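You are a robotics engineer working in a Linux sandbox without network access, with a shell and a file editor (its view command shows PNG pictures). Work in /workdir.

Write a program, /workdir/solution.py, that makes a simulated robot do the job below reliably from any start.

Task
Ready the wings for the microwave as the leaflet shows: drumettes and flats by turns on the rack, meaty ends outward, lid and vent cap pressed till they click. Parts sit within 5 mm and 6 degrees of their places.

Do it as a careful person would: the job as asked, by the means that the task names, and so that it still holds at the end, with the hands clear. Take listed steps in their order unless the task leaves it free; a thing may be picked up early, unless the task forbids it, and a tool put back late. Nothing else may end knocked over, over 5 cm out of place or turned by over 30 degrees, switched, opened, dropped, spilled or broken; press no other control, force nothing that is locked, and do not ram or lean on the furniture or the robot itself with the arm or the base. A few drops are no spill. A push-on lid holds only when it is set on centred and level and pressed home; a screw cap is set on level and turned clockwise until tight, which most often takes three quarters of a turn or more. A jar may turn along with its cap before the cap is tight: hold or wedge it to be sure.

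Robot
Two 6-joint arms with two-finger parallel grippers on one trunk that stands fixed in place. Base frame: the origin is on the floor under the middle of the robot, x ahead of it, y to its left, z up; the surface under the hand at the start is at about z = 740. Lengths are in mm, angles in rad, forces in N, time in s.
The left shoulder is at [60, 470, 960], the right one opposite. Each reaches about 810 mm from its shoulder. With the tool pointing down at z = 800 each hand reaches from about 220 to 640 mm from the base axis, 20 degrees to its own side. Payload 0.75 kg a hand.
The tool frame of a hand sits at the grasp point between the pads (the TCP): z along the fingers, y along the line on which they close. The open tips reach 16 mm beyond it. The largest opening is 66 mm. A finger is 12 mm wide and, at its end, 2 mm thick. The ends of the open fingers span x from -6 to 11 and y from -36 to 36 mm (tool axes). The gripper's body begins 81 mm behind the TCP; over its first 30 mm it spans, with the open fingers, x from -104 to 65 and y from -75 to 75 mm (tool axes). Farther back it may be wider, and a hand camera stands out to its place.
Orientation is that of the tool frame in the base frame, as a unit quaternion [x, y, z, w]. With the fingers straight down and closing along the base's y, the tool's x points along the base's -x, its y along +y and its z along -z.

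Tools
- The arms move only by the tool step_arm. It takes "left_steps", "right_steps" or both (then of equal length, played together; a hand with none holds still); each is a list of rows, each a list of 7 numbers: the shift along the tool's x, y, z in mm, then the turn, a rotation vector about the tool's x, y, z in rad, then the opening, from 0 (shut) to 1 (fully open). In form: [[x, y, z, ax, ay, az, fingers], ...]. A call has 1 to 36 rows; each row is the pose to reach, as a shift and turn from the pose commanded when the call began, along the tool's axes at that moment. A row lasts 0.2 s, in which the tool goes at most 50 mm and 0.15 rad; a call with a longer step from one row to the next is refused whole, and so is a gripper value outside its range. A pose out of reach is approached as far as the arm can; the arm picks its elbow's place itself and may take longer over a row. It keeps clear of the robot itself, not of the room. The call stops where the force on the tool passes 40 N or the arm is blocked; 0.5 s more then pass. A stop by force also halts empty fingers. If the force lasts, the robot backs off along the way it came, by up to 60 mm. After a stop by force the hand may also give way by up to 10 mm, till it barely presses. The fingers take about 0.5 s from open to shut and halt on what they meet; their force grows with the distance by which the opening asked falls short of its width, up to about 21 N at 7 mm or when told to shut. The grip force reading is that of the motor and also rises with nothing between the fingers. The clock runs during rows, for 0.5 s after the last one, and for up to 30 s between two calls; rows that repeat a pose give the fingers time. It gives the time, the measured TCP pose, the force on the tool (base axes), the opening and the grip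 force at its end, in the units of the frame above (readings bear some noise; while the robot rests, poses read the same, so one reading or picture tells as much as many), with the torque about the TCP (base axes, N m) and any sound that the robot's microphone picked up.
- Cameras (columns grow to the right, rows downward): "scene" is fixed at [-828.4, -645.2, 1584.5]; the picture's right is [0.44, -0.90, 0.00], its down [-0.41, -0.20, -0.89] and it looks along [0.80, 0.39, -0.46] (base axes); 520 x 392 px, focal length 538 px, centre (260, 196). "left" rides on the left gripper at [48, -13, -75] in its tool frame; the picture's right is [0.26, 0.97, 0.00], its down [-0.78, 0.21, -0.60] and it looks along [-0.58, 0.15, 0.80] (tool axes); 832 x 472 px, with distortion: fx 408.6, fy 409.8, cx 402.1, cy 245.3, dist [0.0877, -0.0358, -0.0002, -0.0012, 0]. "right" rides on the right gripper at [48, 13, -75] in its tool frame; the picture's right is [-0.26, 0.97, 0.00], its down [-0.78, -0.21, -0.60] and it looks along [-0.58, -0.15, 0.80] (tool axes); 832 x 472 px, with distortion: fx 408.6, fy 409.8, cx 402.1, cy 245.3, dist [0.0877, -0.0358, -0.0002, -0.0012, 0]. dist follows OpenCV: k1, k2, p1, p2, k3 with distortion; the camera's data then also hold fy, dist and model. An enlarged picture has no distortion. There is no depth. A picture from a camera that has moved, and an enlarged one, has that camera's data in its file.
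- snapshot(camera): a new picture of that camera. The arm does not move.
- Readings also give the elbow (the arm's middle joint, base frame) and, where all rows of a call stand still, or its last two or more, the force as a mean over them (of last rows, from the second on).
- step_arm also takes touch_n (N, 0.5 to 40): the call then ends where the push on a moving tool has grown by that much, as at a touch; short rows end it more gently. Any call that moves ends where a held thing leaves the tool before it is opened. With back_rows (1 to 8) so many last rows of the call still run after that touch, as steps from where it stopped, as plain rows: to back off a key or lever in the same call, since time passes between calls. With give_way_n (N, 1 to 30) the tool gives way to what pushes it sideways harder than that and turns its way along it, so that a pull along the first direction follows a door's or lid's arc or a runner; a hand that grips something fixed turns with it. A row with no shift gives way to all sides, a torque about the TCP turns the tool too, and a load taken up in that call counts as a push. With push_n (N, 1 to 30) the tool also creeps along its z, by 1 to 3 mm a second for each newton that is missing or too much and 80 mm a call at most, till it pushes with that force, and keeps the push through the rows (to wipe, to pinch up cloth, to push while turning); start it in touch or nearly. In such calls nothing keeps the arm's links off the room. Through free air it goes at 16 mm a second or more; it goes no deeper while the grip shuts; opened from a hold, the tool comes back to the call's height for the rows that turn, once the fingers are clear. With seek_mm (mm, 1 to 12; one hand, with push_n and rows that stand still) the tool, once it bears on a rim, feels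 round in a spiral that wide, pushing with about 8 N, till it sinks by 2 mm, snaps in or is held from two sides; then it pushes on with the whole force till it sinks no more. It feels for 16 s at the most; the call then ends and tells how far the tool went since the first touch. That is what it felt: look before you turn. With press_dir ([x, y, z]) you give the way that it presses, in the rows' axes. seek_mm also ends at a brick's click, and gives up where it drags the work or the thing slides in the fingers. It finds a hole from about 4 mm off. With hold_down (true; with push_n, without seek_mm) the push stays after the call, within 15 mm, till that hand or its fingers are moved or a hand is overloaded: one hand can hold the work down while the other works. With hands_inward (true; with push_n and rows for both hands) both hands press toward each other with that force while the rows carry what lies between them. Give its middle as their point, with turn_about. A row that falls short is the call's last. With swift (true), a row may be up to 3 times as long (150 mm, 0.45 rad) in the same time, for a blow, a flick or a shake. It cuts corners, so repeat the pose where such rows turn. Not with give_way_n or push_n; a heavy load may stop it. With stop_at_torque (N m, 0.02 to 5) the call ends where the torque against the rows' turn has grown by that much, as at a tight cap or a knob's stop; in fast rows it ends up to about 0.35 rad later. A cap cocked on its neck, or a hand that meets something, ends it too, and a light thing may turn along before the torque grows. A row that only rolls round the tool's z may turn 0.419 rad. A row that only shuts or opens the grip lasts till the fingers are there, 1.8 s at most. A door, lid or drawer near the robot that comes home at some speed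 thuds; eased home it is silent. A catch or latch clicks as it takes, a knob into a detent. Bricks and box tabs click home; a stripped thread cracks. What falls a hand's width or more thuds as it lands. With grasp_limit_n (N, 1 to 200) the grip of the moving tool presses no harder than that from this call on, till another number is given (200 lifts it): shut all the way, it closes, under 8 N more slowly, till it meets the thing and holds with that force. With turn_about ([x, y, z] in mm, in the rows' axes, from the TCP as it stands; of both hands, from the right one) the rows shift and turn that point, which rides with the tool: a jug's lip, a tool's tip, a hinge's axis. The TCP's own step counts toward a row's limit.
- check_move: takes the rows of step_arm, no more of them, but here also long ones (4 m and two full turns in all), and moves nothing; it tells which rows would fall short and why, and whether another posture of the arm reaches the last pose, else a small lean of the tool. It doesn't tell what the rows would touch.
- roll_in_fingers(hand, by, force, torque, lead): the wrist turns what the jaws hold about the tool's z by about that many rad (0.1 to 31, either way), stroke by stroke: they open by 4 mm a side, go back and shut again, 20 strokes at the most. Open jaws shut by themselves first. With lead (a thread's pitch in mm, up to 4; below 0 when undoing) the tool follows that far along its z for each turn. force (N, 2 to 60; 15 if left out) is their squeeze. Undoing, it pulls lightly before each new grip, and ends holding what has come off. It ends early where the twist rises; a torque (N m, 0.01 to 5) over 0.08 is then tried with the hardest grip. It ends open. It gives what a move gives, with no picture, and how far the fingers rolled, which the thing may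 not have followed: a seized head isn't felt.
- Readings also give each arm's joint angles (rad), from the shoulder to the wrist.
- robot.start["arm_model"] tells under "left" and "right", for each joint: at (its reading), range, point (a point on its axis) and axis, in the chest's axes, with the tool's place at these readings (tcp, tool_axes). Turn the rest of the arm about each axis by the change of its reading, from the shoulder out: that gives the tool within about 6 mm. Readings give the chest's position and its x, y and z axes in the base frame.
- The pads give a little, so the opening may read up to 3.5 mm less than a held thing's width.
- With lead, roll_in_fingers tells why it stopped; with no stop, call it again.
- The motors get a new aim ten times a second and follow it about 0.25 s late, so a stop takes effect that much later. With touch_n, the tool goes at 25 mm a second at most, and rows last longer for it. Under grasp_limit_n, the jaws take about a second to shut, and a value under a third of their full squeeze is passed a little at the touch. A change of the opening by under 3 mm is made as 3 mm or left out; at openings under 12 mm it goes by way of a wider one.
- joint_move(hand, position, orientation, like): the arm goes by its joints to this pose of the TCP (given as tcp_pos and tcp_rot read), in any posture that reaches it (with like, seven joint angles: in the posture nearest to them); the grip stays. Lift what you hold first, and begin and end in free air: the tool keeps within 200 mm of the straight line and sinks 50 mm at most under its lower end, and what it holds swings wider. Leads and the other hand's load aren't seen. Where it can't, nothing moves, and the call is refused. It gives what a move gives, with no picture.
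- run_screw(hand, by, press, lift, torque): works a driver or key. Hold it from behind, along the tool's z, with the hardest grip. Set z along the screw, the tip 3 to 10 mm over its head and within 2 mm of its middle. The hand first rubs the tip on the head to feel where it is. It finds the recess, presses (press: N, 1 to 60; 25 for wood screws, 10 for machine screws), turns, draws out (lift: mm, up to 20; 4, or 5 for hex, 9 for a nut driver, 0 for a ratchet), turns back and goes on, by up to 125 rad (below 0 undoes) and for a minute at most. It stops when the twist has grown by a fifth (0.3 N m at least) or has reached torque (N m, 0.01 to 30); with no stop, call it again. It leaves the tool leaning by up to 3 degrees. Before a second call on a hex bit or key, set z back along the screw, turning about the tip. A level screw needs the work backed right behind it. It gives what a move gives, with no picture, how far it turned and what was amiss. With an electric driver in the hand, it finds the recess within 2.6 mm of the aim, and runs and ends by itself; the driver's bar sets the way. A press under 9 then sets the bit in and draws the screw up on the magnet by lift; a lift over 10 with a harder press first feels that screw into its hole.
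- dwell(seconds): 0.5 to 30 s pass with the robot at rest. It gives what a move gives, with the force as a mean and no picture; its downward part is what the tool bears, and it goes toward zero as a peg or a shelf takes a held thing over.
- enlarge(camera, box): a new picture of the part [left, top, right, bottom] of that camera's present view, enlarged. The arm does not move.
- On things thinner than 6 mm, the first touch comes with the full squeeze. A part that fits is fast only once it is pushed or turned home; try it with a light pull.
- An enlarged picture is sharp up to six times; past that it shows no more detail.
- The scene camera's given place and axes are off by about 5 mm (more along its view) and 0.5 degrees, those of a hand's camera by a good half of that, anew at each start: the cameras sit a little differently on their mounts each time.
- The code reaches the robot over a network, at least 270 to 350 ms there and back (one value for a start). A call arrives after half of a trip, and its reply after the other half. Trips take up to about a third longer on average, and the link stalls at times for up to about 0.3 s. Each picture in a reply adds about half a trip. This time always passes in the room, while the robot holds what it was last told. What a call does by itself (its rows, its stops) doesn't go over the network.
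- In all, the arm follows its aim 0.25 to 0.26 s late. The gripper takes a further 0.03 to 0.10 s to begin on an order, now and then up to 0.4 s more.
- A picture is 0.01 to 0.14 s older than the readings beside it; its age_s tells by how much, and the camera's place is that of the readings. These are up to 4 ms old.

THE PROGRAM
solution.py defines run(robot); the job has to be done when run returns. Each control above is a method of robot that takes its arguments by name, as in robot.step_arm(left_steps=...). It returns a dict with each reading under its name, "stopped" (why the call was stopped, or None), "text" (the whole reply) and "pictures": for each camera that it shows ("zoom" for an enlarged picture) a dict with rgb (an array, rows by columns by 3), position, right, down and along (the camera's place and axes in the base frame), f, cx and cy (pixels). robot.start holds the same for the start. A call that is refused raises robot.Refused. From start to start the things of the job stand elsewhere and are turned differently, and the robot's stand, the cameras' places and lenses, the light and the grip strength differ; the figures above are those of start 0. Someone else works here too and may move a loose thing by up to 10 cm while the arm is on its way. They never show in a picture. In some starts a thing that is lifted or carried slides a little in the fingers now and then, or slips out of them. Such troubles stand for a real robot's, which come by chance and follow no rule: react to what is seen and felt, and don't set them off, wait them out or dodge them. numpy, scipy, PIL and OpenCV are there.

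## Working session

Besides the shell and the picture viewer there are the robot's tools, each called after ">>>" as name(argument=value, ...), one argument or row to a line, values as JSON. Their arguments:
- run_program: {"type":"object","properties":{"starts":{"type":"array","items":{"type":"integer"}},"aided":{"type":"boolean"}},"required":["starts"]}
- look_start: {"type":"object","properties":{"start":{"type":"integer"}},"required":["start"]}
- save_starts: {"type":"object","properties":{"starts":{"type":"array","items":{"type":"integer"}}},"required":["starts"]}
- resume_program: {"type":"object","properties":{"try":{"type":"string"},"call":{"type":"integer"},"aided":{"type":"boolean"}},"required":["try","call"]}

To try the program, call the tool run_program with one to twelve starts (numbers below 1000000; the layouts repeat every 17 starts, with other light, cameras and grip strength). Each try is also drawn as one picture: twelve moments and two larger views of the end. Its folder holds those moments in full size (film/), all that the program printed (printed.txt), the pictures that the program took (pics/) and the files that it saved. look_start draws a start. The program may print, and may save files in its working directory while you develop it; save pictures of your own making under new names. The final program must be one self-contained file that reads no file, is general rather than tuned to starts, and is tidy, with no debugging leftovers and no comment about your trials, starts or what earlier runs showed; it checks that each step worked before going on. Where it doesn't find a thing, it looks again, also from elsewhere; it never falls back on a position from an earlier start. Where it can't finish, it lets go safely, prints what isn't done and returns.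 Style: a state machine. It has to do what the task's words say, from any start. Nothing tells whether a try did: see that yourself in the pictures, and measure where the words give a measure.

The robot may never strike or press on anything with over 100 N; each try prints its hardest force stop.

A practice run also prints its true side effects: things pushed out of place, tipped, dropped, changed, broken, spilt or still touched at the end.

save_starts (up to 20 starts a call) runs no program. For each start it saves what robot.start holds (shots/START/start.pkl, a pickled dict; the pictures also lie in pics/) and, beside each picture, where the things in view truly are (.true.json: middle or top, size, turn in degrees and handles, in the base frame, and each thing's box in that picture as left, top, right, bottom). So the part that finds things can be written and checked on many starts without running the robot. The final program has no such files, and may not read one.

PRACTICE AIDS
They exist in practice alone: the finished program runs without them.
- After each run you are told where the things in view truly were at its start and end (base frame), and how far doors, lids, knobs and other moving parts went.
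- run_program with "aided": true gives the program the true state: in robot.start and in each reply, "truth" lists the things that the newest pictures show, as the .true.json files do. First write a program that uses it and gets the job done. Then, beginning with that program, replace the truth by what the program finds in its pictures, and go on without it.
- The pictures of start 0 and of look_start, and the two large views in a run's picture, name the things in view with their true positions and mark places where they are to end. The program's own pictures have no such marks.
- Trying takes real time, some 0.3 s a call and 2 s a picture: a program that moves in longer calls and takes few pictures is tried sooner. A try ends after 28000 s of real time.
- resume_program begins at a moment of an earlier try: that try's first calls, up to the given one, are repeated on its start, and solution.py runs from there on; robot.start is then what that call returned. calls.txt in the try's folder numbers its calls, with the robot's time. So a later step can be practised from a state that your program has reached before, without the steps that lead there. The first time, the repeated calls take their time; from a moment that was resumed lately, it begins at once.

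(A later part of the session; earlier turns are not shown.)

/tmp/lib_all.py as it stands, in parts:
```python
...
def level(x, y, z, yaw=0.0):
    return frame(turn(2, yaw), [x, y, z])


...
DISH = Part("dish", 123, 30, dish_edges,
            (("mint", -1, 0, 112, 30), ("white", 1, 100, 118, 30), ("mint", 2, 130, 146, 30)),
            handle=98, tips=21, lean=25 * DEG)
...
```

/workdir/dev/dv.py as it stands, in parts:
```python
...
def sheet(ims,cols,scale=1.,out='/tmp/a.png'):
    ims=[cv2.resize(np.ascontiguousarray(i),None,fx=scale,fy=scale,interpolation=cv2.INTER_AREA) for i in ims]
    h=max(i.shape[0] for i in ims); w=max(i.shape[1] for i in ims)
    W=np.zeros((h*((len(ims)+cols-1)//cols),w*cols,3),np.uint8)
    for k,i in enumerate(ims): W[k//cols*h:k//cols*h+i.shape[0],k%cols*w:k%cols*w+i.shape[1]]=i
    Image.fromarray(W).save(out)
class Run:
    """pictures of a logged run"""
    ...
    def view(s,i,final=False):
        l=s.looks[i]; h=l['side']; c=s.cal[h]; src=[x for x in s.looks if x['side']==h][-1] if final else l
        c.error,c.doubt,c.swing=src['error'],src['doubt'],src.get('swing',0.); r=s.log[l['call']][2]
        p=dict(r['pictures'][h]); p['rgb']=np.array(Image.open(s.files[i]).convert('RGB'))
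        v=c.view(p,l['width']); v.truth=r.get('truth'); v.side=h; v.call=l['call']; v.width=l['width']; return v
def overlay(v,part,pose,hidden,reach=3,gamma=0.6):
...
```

>>> run_program(
  starts=[21,22,24,26,27,28],
  aided=true,
)

```text
start 21: the program ran to its end; ended at 1223 s after 594 calls; force stops 0; side effects: none; picture: runs/024_start21/film.png
truly, at the start (base frame, mm): round baking dish middle [468.0, -33.0, 755.0], turned -86.0 degrees; crisping rack middle [660.0, 337.0, 752.0], turned 174.0 degrees; barbecue drumette middle [354.0, 357.0, 762.0], turned 1.0 degrees; honey wing flat middle [444.0, 289.0, 760.0], turned -6.0 degrees; barbecue drumette middle [344.0, 166.0, 762.0], turned 175.0 degrees; honey wing flat middle [441.0, 225.0, 760.0], turned -1.0 degrees; barbecue drumette middle [350.0, 293.0, 762.0], turned -180.0 degrees; honey wing flat middle [447.0, 353.0, 760.0], turned -8.0 degrees; barbecue drumette middle [348.0, 229.0, 762.0], turned 2.0 degrees; honey wing flat middle [439.0, 161.0, 760.0], turned 173.0 degrees; sauce pot middle [314.0, -216.0, 764.0], turned 14.0 degrees; splash cover middle [531.0, -391.0, 787.0], turned -3.0 degrees; sauce pot lid middle [322.0, -349.0, 751.0], turned 33.0 degrees; vent cap middle [341.0, -454.0, 748.0], turned -87.0 degrees; wing pan middle [396.0, 259.0, 747.0], turned -93.0 degrees
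truly, at the end (base frame, mm): round baking dish middle [385.0, -18.0, 755.0], turned -86.0 degrees; crisping rack middle [386.0, -18.0, 757.0], turned 174.0 degrees; barbecue drumette middle [455.0, -25.0, 767.0], turned 175.0 degrees; honey wing flat middle [440.0, 26.0, 765.0], turned -140.0 degrees; barbecue drumette middle [378.0, -91.0, 767.0], turned 85.0 degrees; honey wing flat middle [341.0, 38.0, 765.0], turned -50.0 degrees; barbecue drumette middle [393.0, 55.0, 767.0], turned -97.0 degrees; honey wing flat middle [331.0, -63.0, 765.0], turned 40.0 degrees; barbecue drumette middle [314.0, -10.0, 767.0], turned -4.0 degrees; honey wing flat middle [430.0, -74.0, 765.0], turned 129.0 degrees; sauce pot middle [386.0, -18.0, 773.0], turned 14.0 degrees; splash cover middle [386.0, -17.0, 809.0], turned -3.0 degrees; sauce pot lid middle [386.0, -18.0, 802.0], turned 33.0 degrees; vent cap middle [386.0, -17.0, 854.0], turned 81.0 degrees; wing pan middle [396.0, 259.0, 747.0], turned -93.0 degrees
dish in reach: the dish is no longer where it was
The wings are ready for the microwave.
calls 595 looks 134 clock 1089.7 1223.1

start 22: the program ran to its end; ended at 2392 s after 1119 calls; force stops 0; side effects: none; picture: runs/024_start22/film.png
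truly, at the start (base frame, mm): round baking dish middle [547.0, 30.0, 755.0], turned 74.0 degrees; crisping rack middle [708.0, 340.0, 752.0], turned -90.0 degrees; barbecue drumette middle [425.0, 435.0, 762.0], turned 4.0 degrees; honey wing flat middle [518.0, 371.0, 760.0], turned -3.0 degrees; barbecue drumette middle [424.0, 243.0, 762.0], turned 178.0 degrees; honey wing flat middle [518.0, 307.0, 760.0], turned 2.0 degrees; barbecue drumette middle [424.0, 371.0, 762.0], turned -177.0 degrees; honey wing flat middle [518.0, 435.0, 760.0], turned -5.0 degrees; barbecue drumette middle [425.0, 307.0, 762.0], turned 5.0 degrees; honey wing flat middle [519.0, 243.0, 760.0], turned 176.0 degrees; sauce pot middle [383.0, -174.0, 764.0], turned -66.0 degrees; splash cover middle [615.0, -303.0, 787.0], turned 108.0 degrees; sauce pot lid middle [380.0, -359.0, 751.0], turned -117.0 degrees; vent cap middle [364.0, -446.0, 748.0], turned 69.0 degrees; wing pan middle [471.0, 339.0, 747.0], turned -90.0 degrees
truly, at the end (base frame, mm): round baking dish middle [455.0, -72.0, 755.0], turned 74.0 degrees; crisping rack middle [454.0, -70.0, 757.0], turned -88.0 degrees; barbecue drumette middle [526.0, -69.0, 767.0], turned -178.0 degrees; barbecue drumette middle [450.0, 3.0, 767.0], turned -86.0 degrees; honey wing flat middle [503.0, -18.0, 765.0], turned -134.0 degrees; barbecue drumette middle [382.0, -70.0, 767.0], turned 3.0 degrees; barbecue drumette middle [455.0, -140.0, 767.0], turned 92.0 degrees; honey wing flat middle [402.0, -22.0, 765.0], turned -43.0 degrees; sauce pot middle [453.0, -71.0, 773.0], turned -22.0 degrees; splash cover middle [456.0, -73.0, 809.0], turned 107.0 degrees; sauce pot lid middle [453.0, -71.0, 802.0], turned -14.0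 degrees; vent cap middle [456.0, -73.0, 854.0], turned 68.0 degrees; wing pan middle [471.0, 339.0, 747.0], turned -90.0 degrees
looking round: the dish is too hard to see
looking round: the dish is not to be seen
The wings are ready for the microwave.
calls 1120 looks 244 clock 2246.4 2391.6

start 24: the program ran to its end; ended at 1444 s after 682 calls; force stops 0; side effects: none; picture: runs/024_start24/film.png
truly, at the start (base frame, mm): round baking dish middle [406.0, -82.0, 755.0], turned 89.0 degrees; crisping rack middle [676.0, 185.0, 752.0], turned -81.0 degrees; barbecue drumette middle [298.0, 330.0, 762.0], turned 7.0 degrees; honey wing flat middle [394.0, 272.0, 760.0], turned 0.0 degrees; barbecue drumette middle [307.0, 139.0, 762.0], turned -179.0 degrees; honey wing flat middle [397.0, 208.0, 760.0], turned 5.0 degrees; barbecue drumette middle [300.0, 267.0, 762.0], turned -174.0 degrees; honey wing flat middle [391.0, 336.0, 760.0], turned -2.0 degrees; barbecue drumette middle [305.0, 202.0, 762.0], turned 8.0 degrees; honey wing flat middle [402.0, 144.0, 760.0], turned 179.0 degrees; sauce pot middle [283.0, -341.0, 764.0], turned -84.0 degrees; splash cover middle [568.0, -363.0, 787.0], turned -91.0 degrees; sauce pot lid middle [369.0, -341.0, 751.0], turned 59.0 degrees; vent cap middle [380.0, -440.0, 748.0], turned 57.0 degrees; wing pan middle [349.0, 237.0, 747.0], turned -87.0 degrees
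truly, at the end (base frame, mm): round baking dish middle [367.0, -38.0, 755.0], turned 88.0 degrees; crisping rack middle [365.0, -38.0, 757.0], turned -81.0 degrees; barbecue drumette middle [435.0, -28.0, 767.0], turned -170.0 degrees; honey wing flat middle [409.0, 18.0, 765.0], turned -125.0 degrees; barbecue drumette middle [356.0, 33.0, 767.0], turned -81.0 degrees; honey wing flat middle [308.0, 4.0, 765.0], turned -36.0 degrees; barbecue drumette middle [295.0, -50.0, 767.0], turned 8.0 degrees; honey wing flat middle [422.0, -83.0, 765.0], turned 145.0 degrees; barbecue drumette middle [374.0, -108.0, 767.0], turned 99.0 degrees; honey wing flat middle [322.0, -95.0, 765.0], turned 54.0 degrees; sauce pot middle [364.0, -38.0, 773.0], turned 72.0 degrees; splash cover middle [367.0, -38.0, 809.0], turned -91.0 degrees; sauce pot lid middle [364.0, -38.0, 802.0], turned 58.0 degrees; vent cap middle [367.0, -38.0, 854.0], turned 58.0 degrees; wing pan middle [349.0, 237.0, 747.0], turned -87.0 degrees
The wings are ready for the microwave.
calls 683 looks 154 clock 1320.9 1443.8

start 26: the program ran to its end; ended at 1535 s after 693 calls; force stops 0; side effects: none; picture: runs/024_start26/film.png
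truly, at the start (base frame, mm): round baking dish middle [440.0, 10.0, 755.0], turned -86.0 degrees; crisping rack middle [667.0, 307.0, 752.0], turned -76.0 degrees; barbecue drumette middle [309.0, 432.0, 762.0], turned 9.0 degrees; honey wing flat middle [407.0, 376.0, 760.0], turned 2.0 degrees; barbecue drumette middle [324.0, 241.0, 762.0], turned -177.0 degrees; honey wing flat middle [412.0, 312.0, 760.0], turned 7.0 degrees; honey wing flat middle [402.0, 440.0, 760.0], turned 0.0 degrees; honey wing flat middle [418.0, 248.0, 760.0], turned -179.0 degrees; sauce pot middle [303.0, -173.0, 764.0], turned 60.0 degrees; splash cover middle [555.0, -360.0, 787.0], turned 91.0 degrees; sauce pot lid middle [374.0, -291.0, 751.0], turned 169.0 degrees; wing pan middle [363.0, 340.0, 747.0], turned -85.0 degrees
truly, at the end (base frame, mm): round baking dish middle [374.0, 4.0, 755.0], turned -87.0 degrees; crisping rack middle [374.0, 6.0, 757.0], turned -76.0 degrees; barbecue drumette middle [392.0, -64.0, 767.0], turned 104.0 degrees; honey wing flat middle [412.0, 68.0, 765.0], turned -120.0 degrees; barbecue drumette middle [306.0, -10.0, 767.0], turned 13.0 degrees; honey wing flat middle [312.0, 42.0, 765.0], turned -30.0 degrees; barbecue drumette middle [358.0, 74.0, 767.0], turned -76.0 degrees; honey wing flat middle [339.0, -56.0, 765.0], turned 59.0 degrees; barbecue drumette middle [445.0, 24.0, 767.0], turned -165.0 degrees; honey wing flat middle [434.0, -30.0, 765.0], turned 149.0 degrees; sauce pot middle [373.0, 6.0, 773.0], turned 60.0 degrees; splash cover middle [375.0, 5.0, 809.0], turned 91.0 degrees; sauce pot lid middle [373.0, 6.0, 802.0], turned 168.0 degrees; vent cap middle [375.0, 5.0, 854.0], turned -101.0 degrees; wing pan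 middle [363.0, 340.0, 747.0], turned -85.0 degrees
dish in reach: the dish is no longer where it was
The wings are ready for the microwave.
calls 694 looks 147 clock 1373.4 1535.0

start 27: the program ran to its end; ended at 1573 s after 713 calls; force stops 0; side effects: none; picture: runs/024_start27/film.png
truly, at the start (base frame, mm): round baking dish middle [587.0, -41.0, 755.0], turned -178.0 degrees; crisping rack middle [700.0, 278.0, 752.0], turned -90.0 degrees; honey wing flat middle [389.0, 357.0, 760.0], turned -2.0 degrees; barbecue drumette middle [296.0, 227.0, 762.0], turned 179.0 degrees; honey wing flat middle [390.0, 292.0, 760.0], turned 3.0 degrees; barbecue drumette middle [295.0, 355.0, 762.0], turned -176.0 degrees; honey wing flat middle [388.0, 421.0, 760.0], turned -4.0 degrees; barbecue drumette middle [297.0, 291.0, 762.0], turned 6.0 degrees; honey wing flat middle [392.0, 228.0, 760.0], turned 177.0 degrees; sauce pot middle [314.0, -103.0, 764.0], turned -15.0 degrees; splash cover middle [531.0, -348.0, 787.0], turned -102.0 degrees; sauce pot lid middle [320.0, -242.0, 751.0], turned -154.0 degrees; vent cap middle [300.0, -374.0, 748.0], turned -42.0 degrees; wing pan middle [343.0, 324.0, 747.0], turned -89.0 degrees
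truly, at the end (base frame, mm): round baking dish middle [377.0, 9.0, 755.0], turned -179.0 degrees; crisping rack middle [379.0, 9.0, 757.0], turned -87.0 degrees; barbecue drumette middle [449.0, 11.0, 767.0], turned -176.0 degrees; honey wing flat middle [427.0, 61.0, 765.0], turned -131.0 degrees; barbecue drumette middle [376.0, 80.0, 767.0], turned -87.0 degrees; honey wing flat middle [326.0, 56.0, 765.0], turned -42.0 degrees; barbecue drumette middle [306.0, 5.0, 767.0], turned 3.0 degrees; honey wing flat middle [332.0, -43.0, 765.0], turned 48.0 degrees; barbecue drumette middle [381.0, -62.0, 767.0], turned 95.0 degrees; honey wing flat middle [431.0, -39.0, 765.0], turned 138.0 degrees; sauce pot middle [378.0, 9.0, 773.0], turned -13.0 degrees; splash cover middle [376.0, 8.0, 809.0], turned -103.0 degrees; sauce pot lid middle [378.0, 9.0, 802.0], turned -87.0 degrees; vent cap middle [376.0, 8.0, 854.0], turned 124.0 degrees; wing pan middle [343.0, 324.0, 747.0], turned -89.0 degrees
drumettes on the rack: the left arm stopped: stopped in row 10 (left hand): the held thing left the tool; the commanded pose is now the measured one
The wings are ready for the microwave.
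calls 714 looks 152 clock 1423.7 1572.7

start 28: the program ran to its end; ended at 1909 s after 883 calls; force stops 0; side effects: none; picture: runs/024_start28/film.png
truly, at the start (base frame, mm): round baking dish middle [552.0, -84.0, 755.0], turned -175.0 degrees; crisping rack middle [658.0, 195.0, 752.0], turned -90.0 degrees; barbecue drumette middle [378.0, 341.0, 762.0], turned -2.0 degrees; honey wing flat middle [465.0, 268.0, 760.0], turned -9.0 degrees; barbecue drumette middle [359.0, 150.0, 762.0], turned 172.0 degrees; honey wing flat middle [458.0, 205.0, 760.0], turned -4.0 degrees; barbecue drumette middle [371.0, 278.0, 762.0], turned 177.0 degrees; honey wing flat middle [471.0, 332.0, 760.0], turned -11.0 degrees; barbecue drumette middle [366.0, 213.0, 762.0], turned -1.0 degrees; honey wing flat middle [453.0, 140.0, 760.0], turned 170.0 degrees; sauce pot middle [314.0, -34.0, 764.0], turned -33.0 degrees; splash cover middle [603.0, -364.0, 787.0], turned -90.0 degrees; sauce pot lid middle [336.0, -203.0, 751.0], turned -63.0 degrees; vent cap middle [372.0, -424.0, 748.0], turned 43.0 degrees; wing pan middle [415.0, 241.0, 747.0], turned -96.0 degrees
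truly, at the end (base frame, mm): round baking dish middle [424.0, -42.0, 755.0], turned -172.0 degrees; crisping rack middle [422.0, -40.0, 757.0], turned -103.0 degrees; barbecue drumette middle [405.0, -108.0, 767.0], turned 78.0 degrees; honey wing flat middle [483.0, -1.0, 765.0], turned -147.0 degrees; barbecue drumette middle [491.0, -57.0, 767.0], turned 169.0 degrees; honey wing flat middle [362.0, -78.0, 765.0], turned 34.0 degrees; barbecue drumette middle [353.0, -23.0, 767.0], turned -12.0 degrees; honey wing flat middle [461.0, -98.0, 765.0], turned 123.0 degrees; barbecue drumette middle [437.0, 32.0, 767.0], turned -101.0 degrees; honey wing flat middle [384.0, 22.0, 765.0], turned -57.0 degrees; sauce pot middle [422.0, -40.0, 773.0], turned -34.0 degrees; splash cover middle [423.0, -44.0, 809.0], turned -90.0 degrees; sauce pot lid middle [422.0, -40.0, 802.0], turned -62.0 degrees; vent cap middle [423.0, -44.0, 854.0], turned 42.0 degrees; wing pan middle [415.0, 241.0, 747.0], turned -96.0 degrees
The wings are ready for the microwave.
calls 884 looks 183 clock 1779.2 1909.3
```

```bash
cd /workdir && cat > dev/chk.py <<'E'
import pickle,glob,sys,numpy as np,re
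def judge(T):
    g=lambda n:[t for t in T if t['name']==n]
    one=lambda n:g(n)[0] if g(n) else None
    rack,dish=one('crisping rack'),one('round baking dish'); s=''
    d=lambda a,b:'-' if a is None or b is None else '%.1f/z%d'%(np.hypot(*(np.array(a['centre'][:2])-b['centre'][:2])),a['centre'][2])
    s+='rack %s pot %s lid %s cover %s cap %s'%(d(rack,dish),d(one('sauce pot'),rack),d(one('sauce pot lid'),one('sauce pot')),d(one('splash cover'),dish),d(one('vent cap'),one('splash cover')))
    W=[]
    for n in ('barbecue drumette','honey wing flat'):
        for t in g(n):
            v=np.array(t['centre'][:2])-rack['centre'][:2]; k=round((np.degrees(np.arctan2(v[1],v[0]))-rack['yaw'])/45); a=np.radians(rack['yaw']+45*k)
            W.append((k%8,n[0],np.hypot(*(v-71*np.array([np.cos(a),np.sin(a)]))),(t['yaw']-np.degrees(a))%360-180,t['centre'][2]))
    W.sort(); 
    return s+' | '+''.join(w[1] for w in W)+' '+''.join(str(w[0]) for w in W)+' off '+' '.join('%.1f'%w[2] for w in W)+' yaw '+' '.join('%d'%round(w[3]) for w in W)+' z '+','.join(sorted({'%d'%w[4] for w in W}))
if __name__=='__main__':
  for d in sorted(glob.glob('/workdir/runs/'+sys.argv[1]+'*')):
    log,looks=pickle.load(open(d+'/log.pkl','rb')); Ts=[r['truth'] for n,k,r in log if r.get('truth')]
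    T={}; wings=[]
    for t in Ts:
        w=[x for x in t if 'wing flat' in x['name'] or 'drumette' in x['name']]
        if len(w)==8 and any(x['name']=='crisping rack' for x in t): wings=w; rack=[x for x in t if x['name']=='crisping rack'][0]
        T.update({x['name']:x for x in t if x not in w})
    print(d[-11:],judge(list(T.values())+wings))
E
python3 dev/chk.py 022; python3 dev/chk.py 024; for s in 21 22 24 26 27 28; do echo == $s; grep "aligned\|corrections [1-9]\|lowered False\|SETBACK\|!! [^h]" runs/024_start$s/trace.txt | cut -c1-130; grep -c MOVED runs/024_start$s/trace.txt; done; sed -n 1,50p runs/024_start22/trace.txt | cut -c1-150
```

```text
022_start14 rack 4.1/z757 pot 0.0/z773 lid 0.0/z802 cover 1.0/z809 cap 0.0/z854 | bhbhbhbh 01234567 off 2.0 2.3 1.0 0.9 0.2 0.9 1.3 1.8 yaw 1 1 1 1 0 0 2 1 z 765,767
022_start19 rack 3.2/z757 pot 1.0/z773 lid 0.0/z802 cover 2.2/z809 cap 0.0/z854 | bhbhbhbh 01234567 off 2.2 0.6 1.6 0.6 2.3 1.5 1.6 0.7 yaw 0 1 2 0 1 1 1 -1 z 765,767
022_start20 rack 3.0/z757 pot 1.0/z773 lid 0.0/z802 cover 2.0/z809 cap 0.0/z854 | bhbhbhbh 01234567 off 1.6 0.4 0.9 2.4 1.5 0.6 0.9 1.1 yaw 0 2 0 3 -1 1 1 1 z 765,767
022_start21 rack 416.9/z752 pot 652.3/z764 lid 133.2/z751 cover 363.5/z787 cap 200.2/z748 | bbhhbbhh 00001111 off 235.7 244.8 142.6 155.6 264.5 289.8 177.1 211.5 yaw 7 -174 -2 0 -37 136 -40 134 z 760,762
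022_start22 rack 2.2/z757 pot 1.0/z773 lid 0.0/z802 cover 331.3/z787 cap 288.9/z748 | hbbbbhhh 45555555 off 197.8 2.0 186.0 313.7 377.6 261.1 322.8 385.2 yaw -60 -1 -103 -98 83 81 76 74 z 760,762,767
022_start23 rack 3.6/z757 pot 1.0/z773 lid 0.0/z802 cover 2.0/z809 cap 0.0/z854 | bhbhbhbh 01234567 off 2.6 2.8 2.6 2.7 1.5 0.9 1.7 1.9 yaw 3 0 1 1 0 1 0 1 z 765,767
024_start21 rack 1.0/z757 pot 0.0/z773 lid 0.0/z802 cover 1.4/z809 cap 0.0/z854 | bhbhbhbh 01234567 off 1.5 0.4 2.5 1.1 1.7 1.4 2.4 0.9 yaw 2 1 1 0 1 1 -1 1 z 765,767
024_start22 rack 2.2/z757 pot 1.4/z773 lid 0.0/z802 cover 1.4/z809 cap 0.0/z854 | bhbhbhbh 01234567 off 1.8 0.6 1.8 0.6 2.5 0.4 2.7 1.9 yaw 0 0 0 -1 2 0 1 0 z 765,767
024_start24 rack 2.0/z757 pot 1.0/z773 lid 0.0/z802 cover 0.0/z809 cap 0.0/z854 | bhbhbhbh 01234567 off 2.1 3.3 1.1 2.7 2.3 0.5 0.9 1.3 yaw 0 1 1 1 0 0 -1 0 z 765,767
024_start26 rack 2.0/z757 pot 1.0/z773 lid 0.0/z802 cover 1.4/z809 cap 0.0/z854 | bhbhbhbh 01234567 off 1.4 1.0 2.3 1.8 1.5 1.3 1.5 1.9 yaw 0 0 1 1 0 1 -1 0 z 765,767
024_start27 rack 2.0/z757 pot 1.0/z773 lid 0.0/z802 cover 1.4/z809 cap 0.0/z854 | bhbhbhbh 01234567 off 1.7 0.9 1.9 0.9 0.7 0.6 2.1 0.9 yaw 2 0 1 1 0 0 0 0 z 765,767
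024_start28 rack 2.8/z757 pot 0.0/z773 lid 0.0/z802 cover 2.2/z809 cap 0.0/z854 | bhbhbhbh 01234567 off 1.6 2.6 1.0 1.6 3.0 1.8 1.0 0.4 yaw 1 1 2 1 2 1 1 2 z 765,767
== 21
80 L21 aligned [np.float64(-2.66), np.float64(-1.32)]
105 L28 SETBACK the dish is no longer where it was
124 L32 aligned [np.float64(-2.66), np.float64(-1.36)]
245 L60 aligned [np.float64(-2.68), np.float64(-1.44)]
8
== 22
90 L26 SETBACK the dish is too hard to see
153 L45 SETBACK the dish is not to be seen
236 L68 aligned [np.float64(-1.8), np.float64(1.64)]
351 L89 aligned [np.float64(-2.17), np.float64(1.83)]
530 L126 aligned [np.float64(-2.22), np.float64(1.99)]
618 L145 MOVED drumette corrections 1
653 L152 MOVED drumette corrections 1
689 L159 MOVED drumette corrections 1
730 L166 MOVED drumette corrections 1
774 L175 MOVED drumette corrections 1
822 L184 MOVED flat corrections 1
861 L191 MOVED flat corrections 1
897 L198 MOVED flat corrections 1
935 L205 MOVED flat corrections 1
966 L212 MOVED flat corrections 1
1009 L220 MOVED flat corrections 1
1045 L227 MOVED flat corrections 1
13
== 24
76 L20 aligned [np.float64(-1.14), np.float64(0.32)]
123 L31 aligned [np.float64(-1.16), np.float64(0.22)]
225 L54  lowered False [-1.01 -1.01  9.37 -2.14  2.46  2.23] q [ 0.97  0.94  1.03 -0.01  1.13  0.59] F [-3.4, -6.3, -0.8]
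254 L61 aligned [np.float64(-1.1), np.float64(0.19)]
579 L131 MOVED flat corrections 1
613 L138 MOVED flat corrections 1
10
== 26
79 L21 aligned [np.float64(-1.05), np.float64(-0.01)]
106 L28 SETBACK the dish is no longer where it was
184 L42 aligned [np.float64(-1.45), np.float64(0.33)]
317 L69 aligned [np.float64(-1.45), np.float64(0.32)]
8
== 27
75 L20 aligned [np.float64(-0.66), np.float64(-0.14)]
165 L39 aligned [np.float64(-0.65), np.float64(-0.21)]
327 L72 aligned [np.float64(-0.66), np.float64(-0.23)]
388 L84   !! stopped in row 10 (left hand): the held thing left the tool; the commanded pose is now the measured one
388 L84 SETBACK the left arm stopped: stopped in row 10 (left hand): the held thing left the tool; the commanded pose is now the m
697 L148  lowered False [ -1.79  -1.76  13.35   5.9    9.84 167.93] q [ 0.99  0.9   0.94 -0.01  1.06 -0.01] F [-3.7, -7.3, -2.5]
8
== 28
73 L20 aligned [np.float64(0.01), np.float64(0.3)]
175 L42 aligned [np.float64(-0.0), np.float64(0.26)]
362 L82 aligned [np.float64(-0.1), np.float64(0.21)]
696 L146 MOVED flat corrections 1
733 L153 MOVED flat corrections 1
772 L160 MOVED flat corrections 1
815 L167 MOVED flat corrections 1
12
0 L-1 STATE looking round cpu 1
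5 L0   sight left rack [711.5 359.1 740. ] err [ 3.5 19.1  0. ] yaw 3.1 tilt 0.0/0 0.75/178
8 L1   sight left rack [715.7 362.5 740. ] err [ 7.7 22.5  0. ] yaw 1.2 tilt 0.0/0 0.87/489
11 L2   sight left rack [715.2 360.6 740. ] err [ 7.2 20.6  0. ] yaw 2.1 tilt 0.0/0 0.68/423
14 L3   sight left rack [713.9 360.5 740. ] err [ 5.9 20.5  0. ] yaw 1.2 tilt 0.0/0 0.73/448
17 L4   sight left rack [712.7 361.1 740. ] err [ 4.7 21.1  0. ] yaw 1.4 tilt 0.0/0 0.75/469
21 L5   sight left rack [712.5 360.3 740. ] err [ 4.5 20.3  0. ] yaw 1.5 tilt 0.0/0 0.77/484
24 L6   sight left rack [712.3 361.1 740. ] err [ 4.3 21.1  0. ] yaw 1.4 tilt 0.0/0 0.78/480
27 L7   sight left rack [711.4 360.6 740. ] err [ 3.4 20.6  0. ] yaw 1.5 tilt 0.0/0 0.90/571
31 L8   sight left rack [711.6 360.6 740. ] err [ 3.6 20.6  0. ] yaw 1.4 tilt 0.0/0 0.87/542
36 L9   sight right dish [ 615.7 -322.5  740. ] err [  68.7 -352.5    0. ] yaw 15.4 tilt 0.0/0 0.59/41
39 L10   sight right dish [ 633.6 -325.   740. ] err [  86.6 -355.     0. ] yaw 10.9 tilt 0.0/0 0.58/44
42 L11   sight right dish [ 667.4 -277.7  740. ] err [ 120.4 -307.7    0. ] yaw 15.9 tilt 0.0/0 0.44/40 0.70/67
45 L12   sight right dish [ 670.2 -300.8  740. ] err [ 123.2 -330.8    0. ] yaw 15.4 tilt 0.0/0 0.38/33 0.85/71
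48 L13   sight right dish None 0.08/7 0.39/37
52 L14   sight right dish None 0.15/16 0.41/37
55 L15   sight right dish None 0.05/5
58 L16   sight right dish None 0.50/50
63 L17   sight right dish None 0.01/1
66 L18   sight right dish [ 656.9 -307.5  740. ] err [ 109.9 -337.5    0. ] yaw 15.2 tilt 0.0/0 0.79/79
69 L19   sight right dish [ 659.6 -311.7  740. ] err [ 112.6 -341.7    0. ] yaw 15.1 tilt 0.0/0 0.57/49
72 L20   sight right dish None 0.02/2
75 L21   sight right dish None 0.02/2 0.31/30
78 L22   sight right dish None 0.05/5
81 L23   sight right dish [ 661.7 -325.4  740. ] err [ 114.7 -355.4    0. ] yaw 15.7 tilt 0.0/0 0.59/60
84 L24   sight right dish None 0.03/3
87 L25   sight right dish None 0.06/6
90 L26   sight right dish None 0.07/7
90 L26 SETBACK the dish is too hard to see
90 L26 STATE looking round cpu 9
95 L27   sight left rack [711.5 360.6 740. ] err [ 3.5 20.6  0. ] yaw 1.4 tilt 0.0/0 0.83/489
100 L28   sight right dish None 0.02/2
103 L29   sight right dish None 0.08/7
106 L30   sight right dish [ 617.5 -310.1  740. ] err [  70.5 -340.1    0. ] yaw 15.9 tilt 0.0/0 0.32/19 0.57/40
109 L31   sight right dish None 0.18/16
112 L32   sight right dish None 0.17/16
115 L33   sight right dish None 0.00/0 0.17/13
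118 L34   sight right dish None 0.43/20
121 L35   sight right dish [ 607.1 -332.9  740. ] err [  60.1 -362.9    0. ] yaw 16.0 tilt 0.0/0 0.29/20 0.55/41
124 L36   sight right dish None 0.25/22
127 L37   sight right dish None 0.15/16
130 L38   sight right dish None 0.10/2
133 L39   sight right dish None 0.09/3 0.03/3
138 L40   sight left dish None 0.00/0
141 L41   sight left dish None 0.00/0
144 L42   sight left dish None 0.00/0
147 L43   sight left dish None 0.00/0
150 L44   sight left dish None 0.02/1
153 L45   sight left dish None 0.12/4
153 L45 SETBACK the dish is not to be seen
```

```bash
cd /workdir && cat > dev/e16.py <<'E'
exec(open('/workdir/dev/dv.py').read())
R=Run('024_start22'); ims=[]
for i,p in ((9,(615.7,-322.5)),(10,(633,-325)),(11,(667,-277)),(12,(670,-300))):
    v=R.view(i); ims.append(overlay(v,DISH,level(*p,740),v.hidden,gamma=1))
    if i<11: ims.append(np.dstack([(v.cues['mint']*127+128),(v.cues['white']*127+128),v.cues['black']*127+128]).astype(np.uint8))
sheet(ims,2,.8)
E
python3 dev/e16.py; sed -n 50,75p runs/024_start22/trace.txt | cut -c1-150
```

```text
153 L45 SETBACK the dish is not to be seen
153 L45 STATE looking round cpu 14
156 L46   sight left rack [711.7 360.7 740. ] err [ 3.7 20.7  0. ] yaw 1.4 tilt 0.0/0 0.86/506
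161 L47   sight right dish None 0.24/22
164 L48   sight right dish None 0.18/19
167 L49   sight right dish [ 617.1 -310.9  740. ] err [  70.1 -340.9    0. ] yaw 15.9 tilt 0.0/0 0.06/4 0.57/40
170 L50   sight right dish None 0.19/17
173 L51   sight right dish None 0.13/13
176 L52   sight right dish None 0.00/0 0.16/12
179 L53   sight right dish None 0.43/21
182 L54   sight right dish None 0.27/19 0.49/36
185 L55   sight right dish [ 615.6 -301.5  740. ] err [  68.6 -331.5    0. ] yaw 16.0 tilt 0.0/0 0.57/17
188 L56   sight right dish None 0.07/6
191 L57   sight right dish None 0.17/17
194 L58   sight right dish [562.3  20.4 740. ] err [15.3 -9.6  0. ] yaw 15.7 tilt 0.0/0 0.44/18 0.84/76
197 L59   sight right dish None 0.10/9 0.18/17
200 L60   sight right dish None 0.07/7 0.37/42
205 L61   sight left dish [558.4  46.5 740. ] err [11.4 16.5  0. ] yaw 16.0 tilt 0.0/0 0.42/20 0.92/45
210 L62   sight right dish None 0.02/2 0.13/12
213 L63   sight right dish None 0.05/4 0.17/16
218 L64   sight left dish [558.5  46.4 740. ] err [11.5 16.4  0. ] yaw 16.1 tilt 0.0/0 0.90/74
223 L65   sight right dish [558.5  18.7 740. ] err [ 11.5 -11.3   0. ] yaw 22.3 tilt 0.0/0 0.01/1 0.71/66
226 L66   sight right dish [557.4  17.4 740. ] err [ 10.4 -12.6   0. ] yaw -22.2 tilt 0.0/0 0.75/73
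231 L67   sight left dish [558.1  47.4 740. ] err [11.1 17.4  0. ] yaw 16.0 tilt 0.0/0 0.01/1 0.98/88
236 L68   sight right dish [557.8  17.5 740. ] err [ 10.8 -12.5   0. ] yaw 17.5 tilt 0.0/0 0.15/14 0.77/74
236 L68 aligned [np.float64(-1.8), np.float64(1.64)]
```

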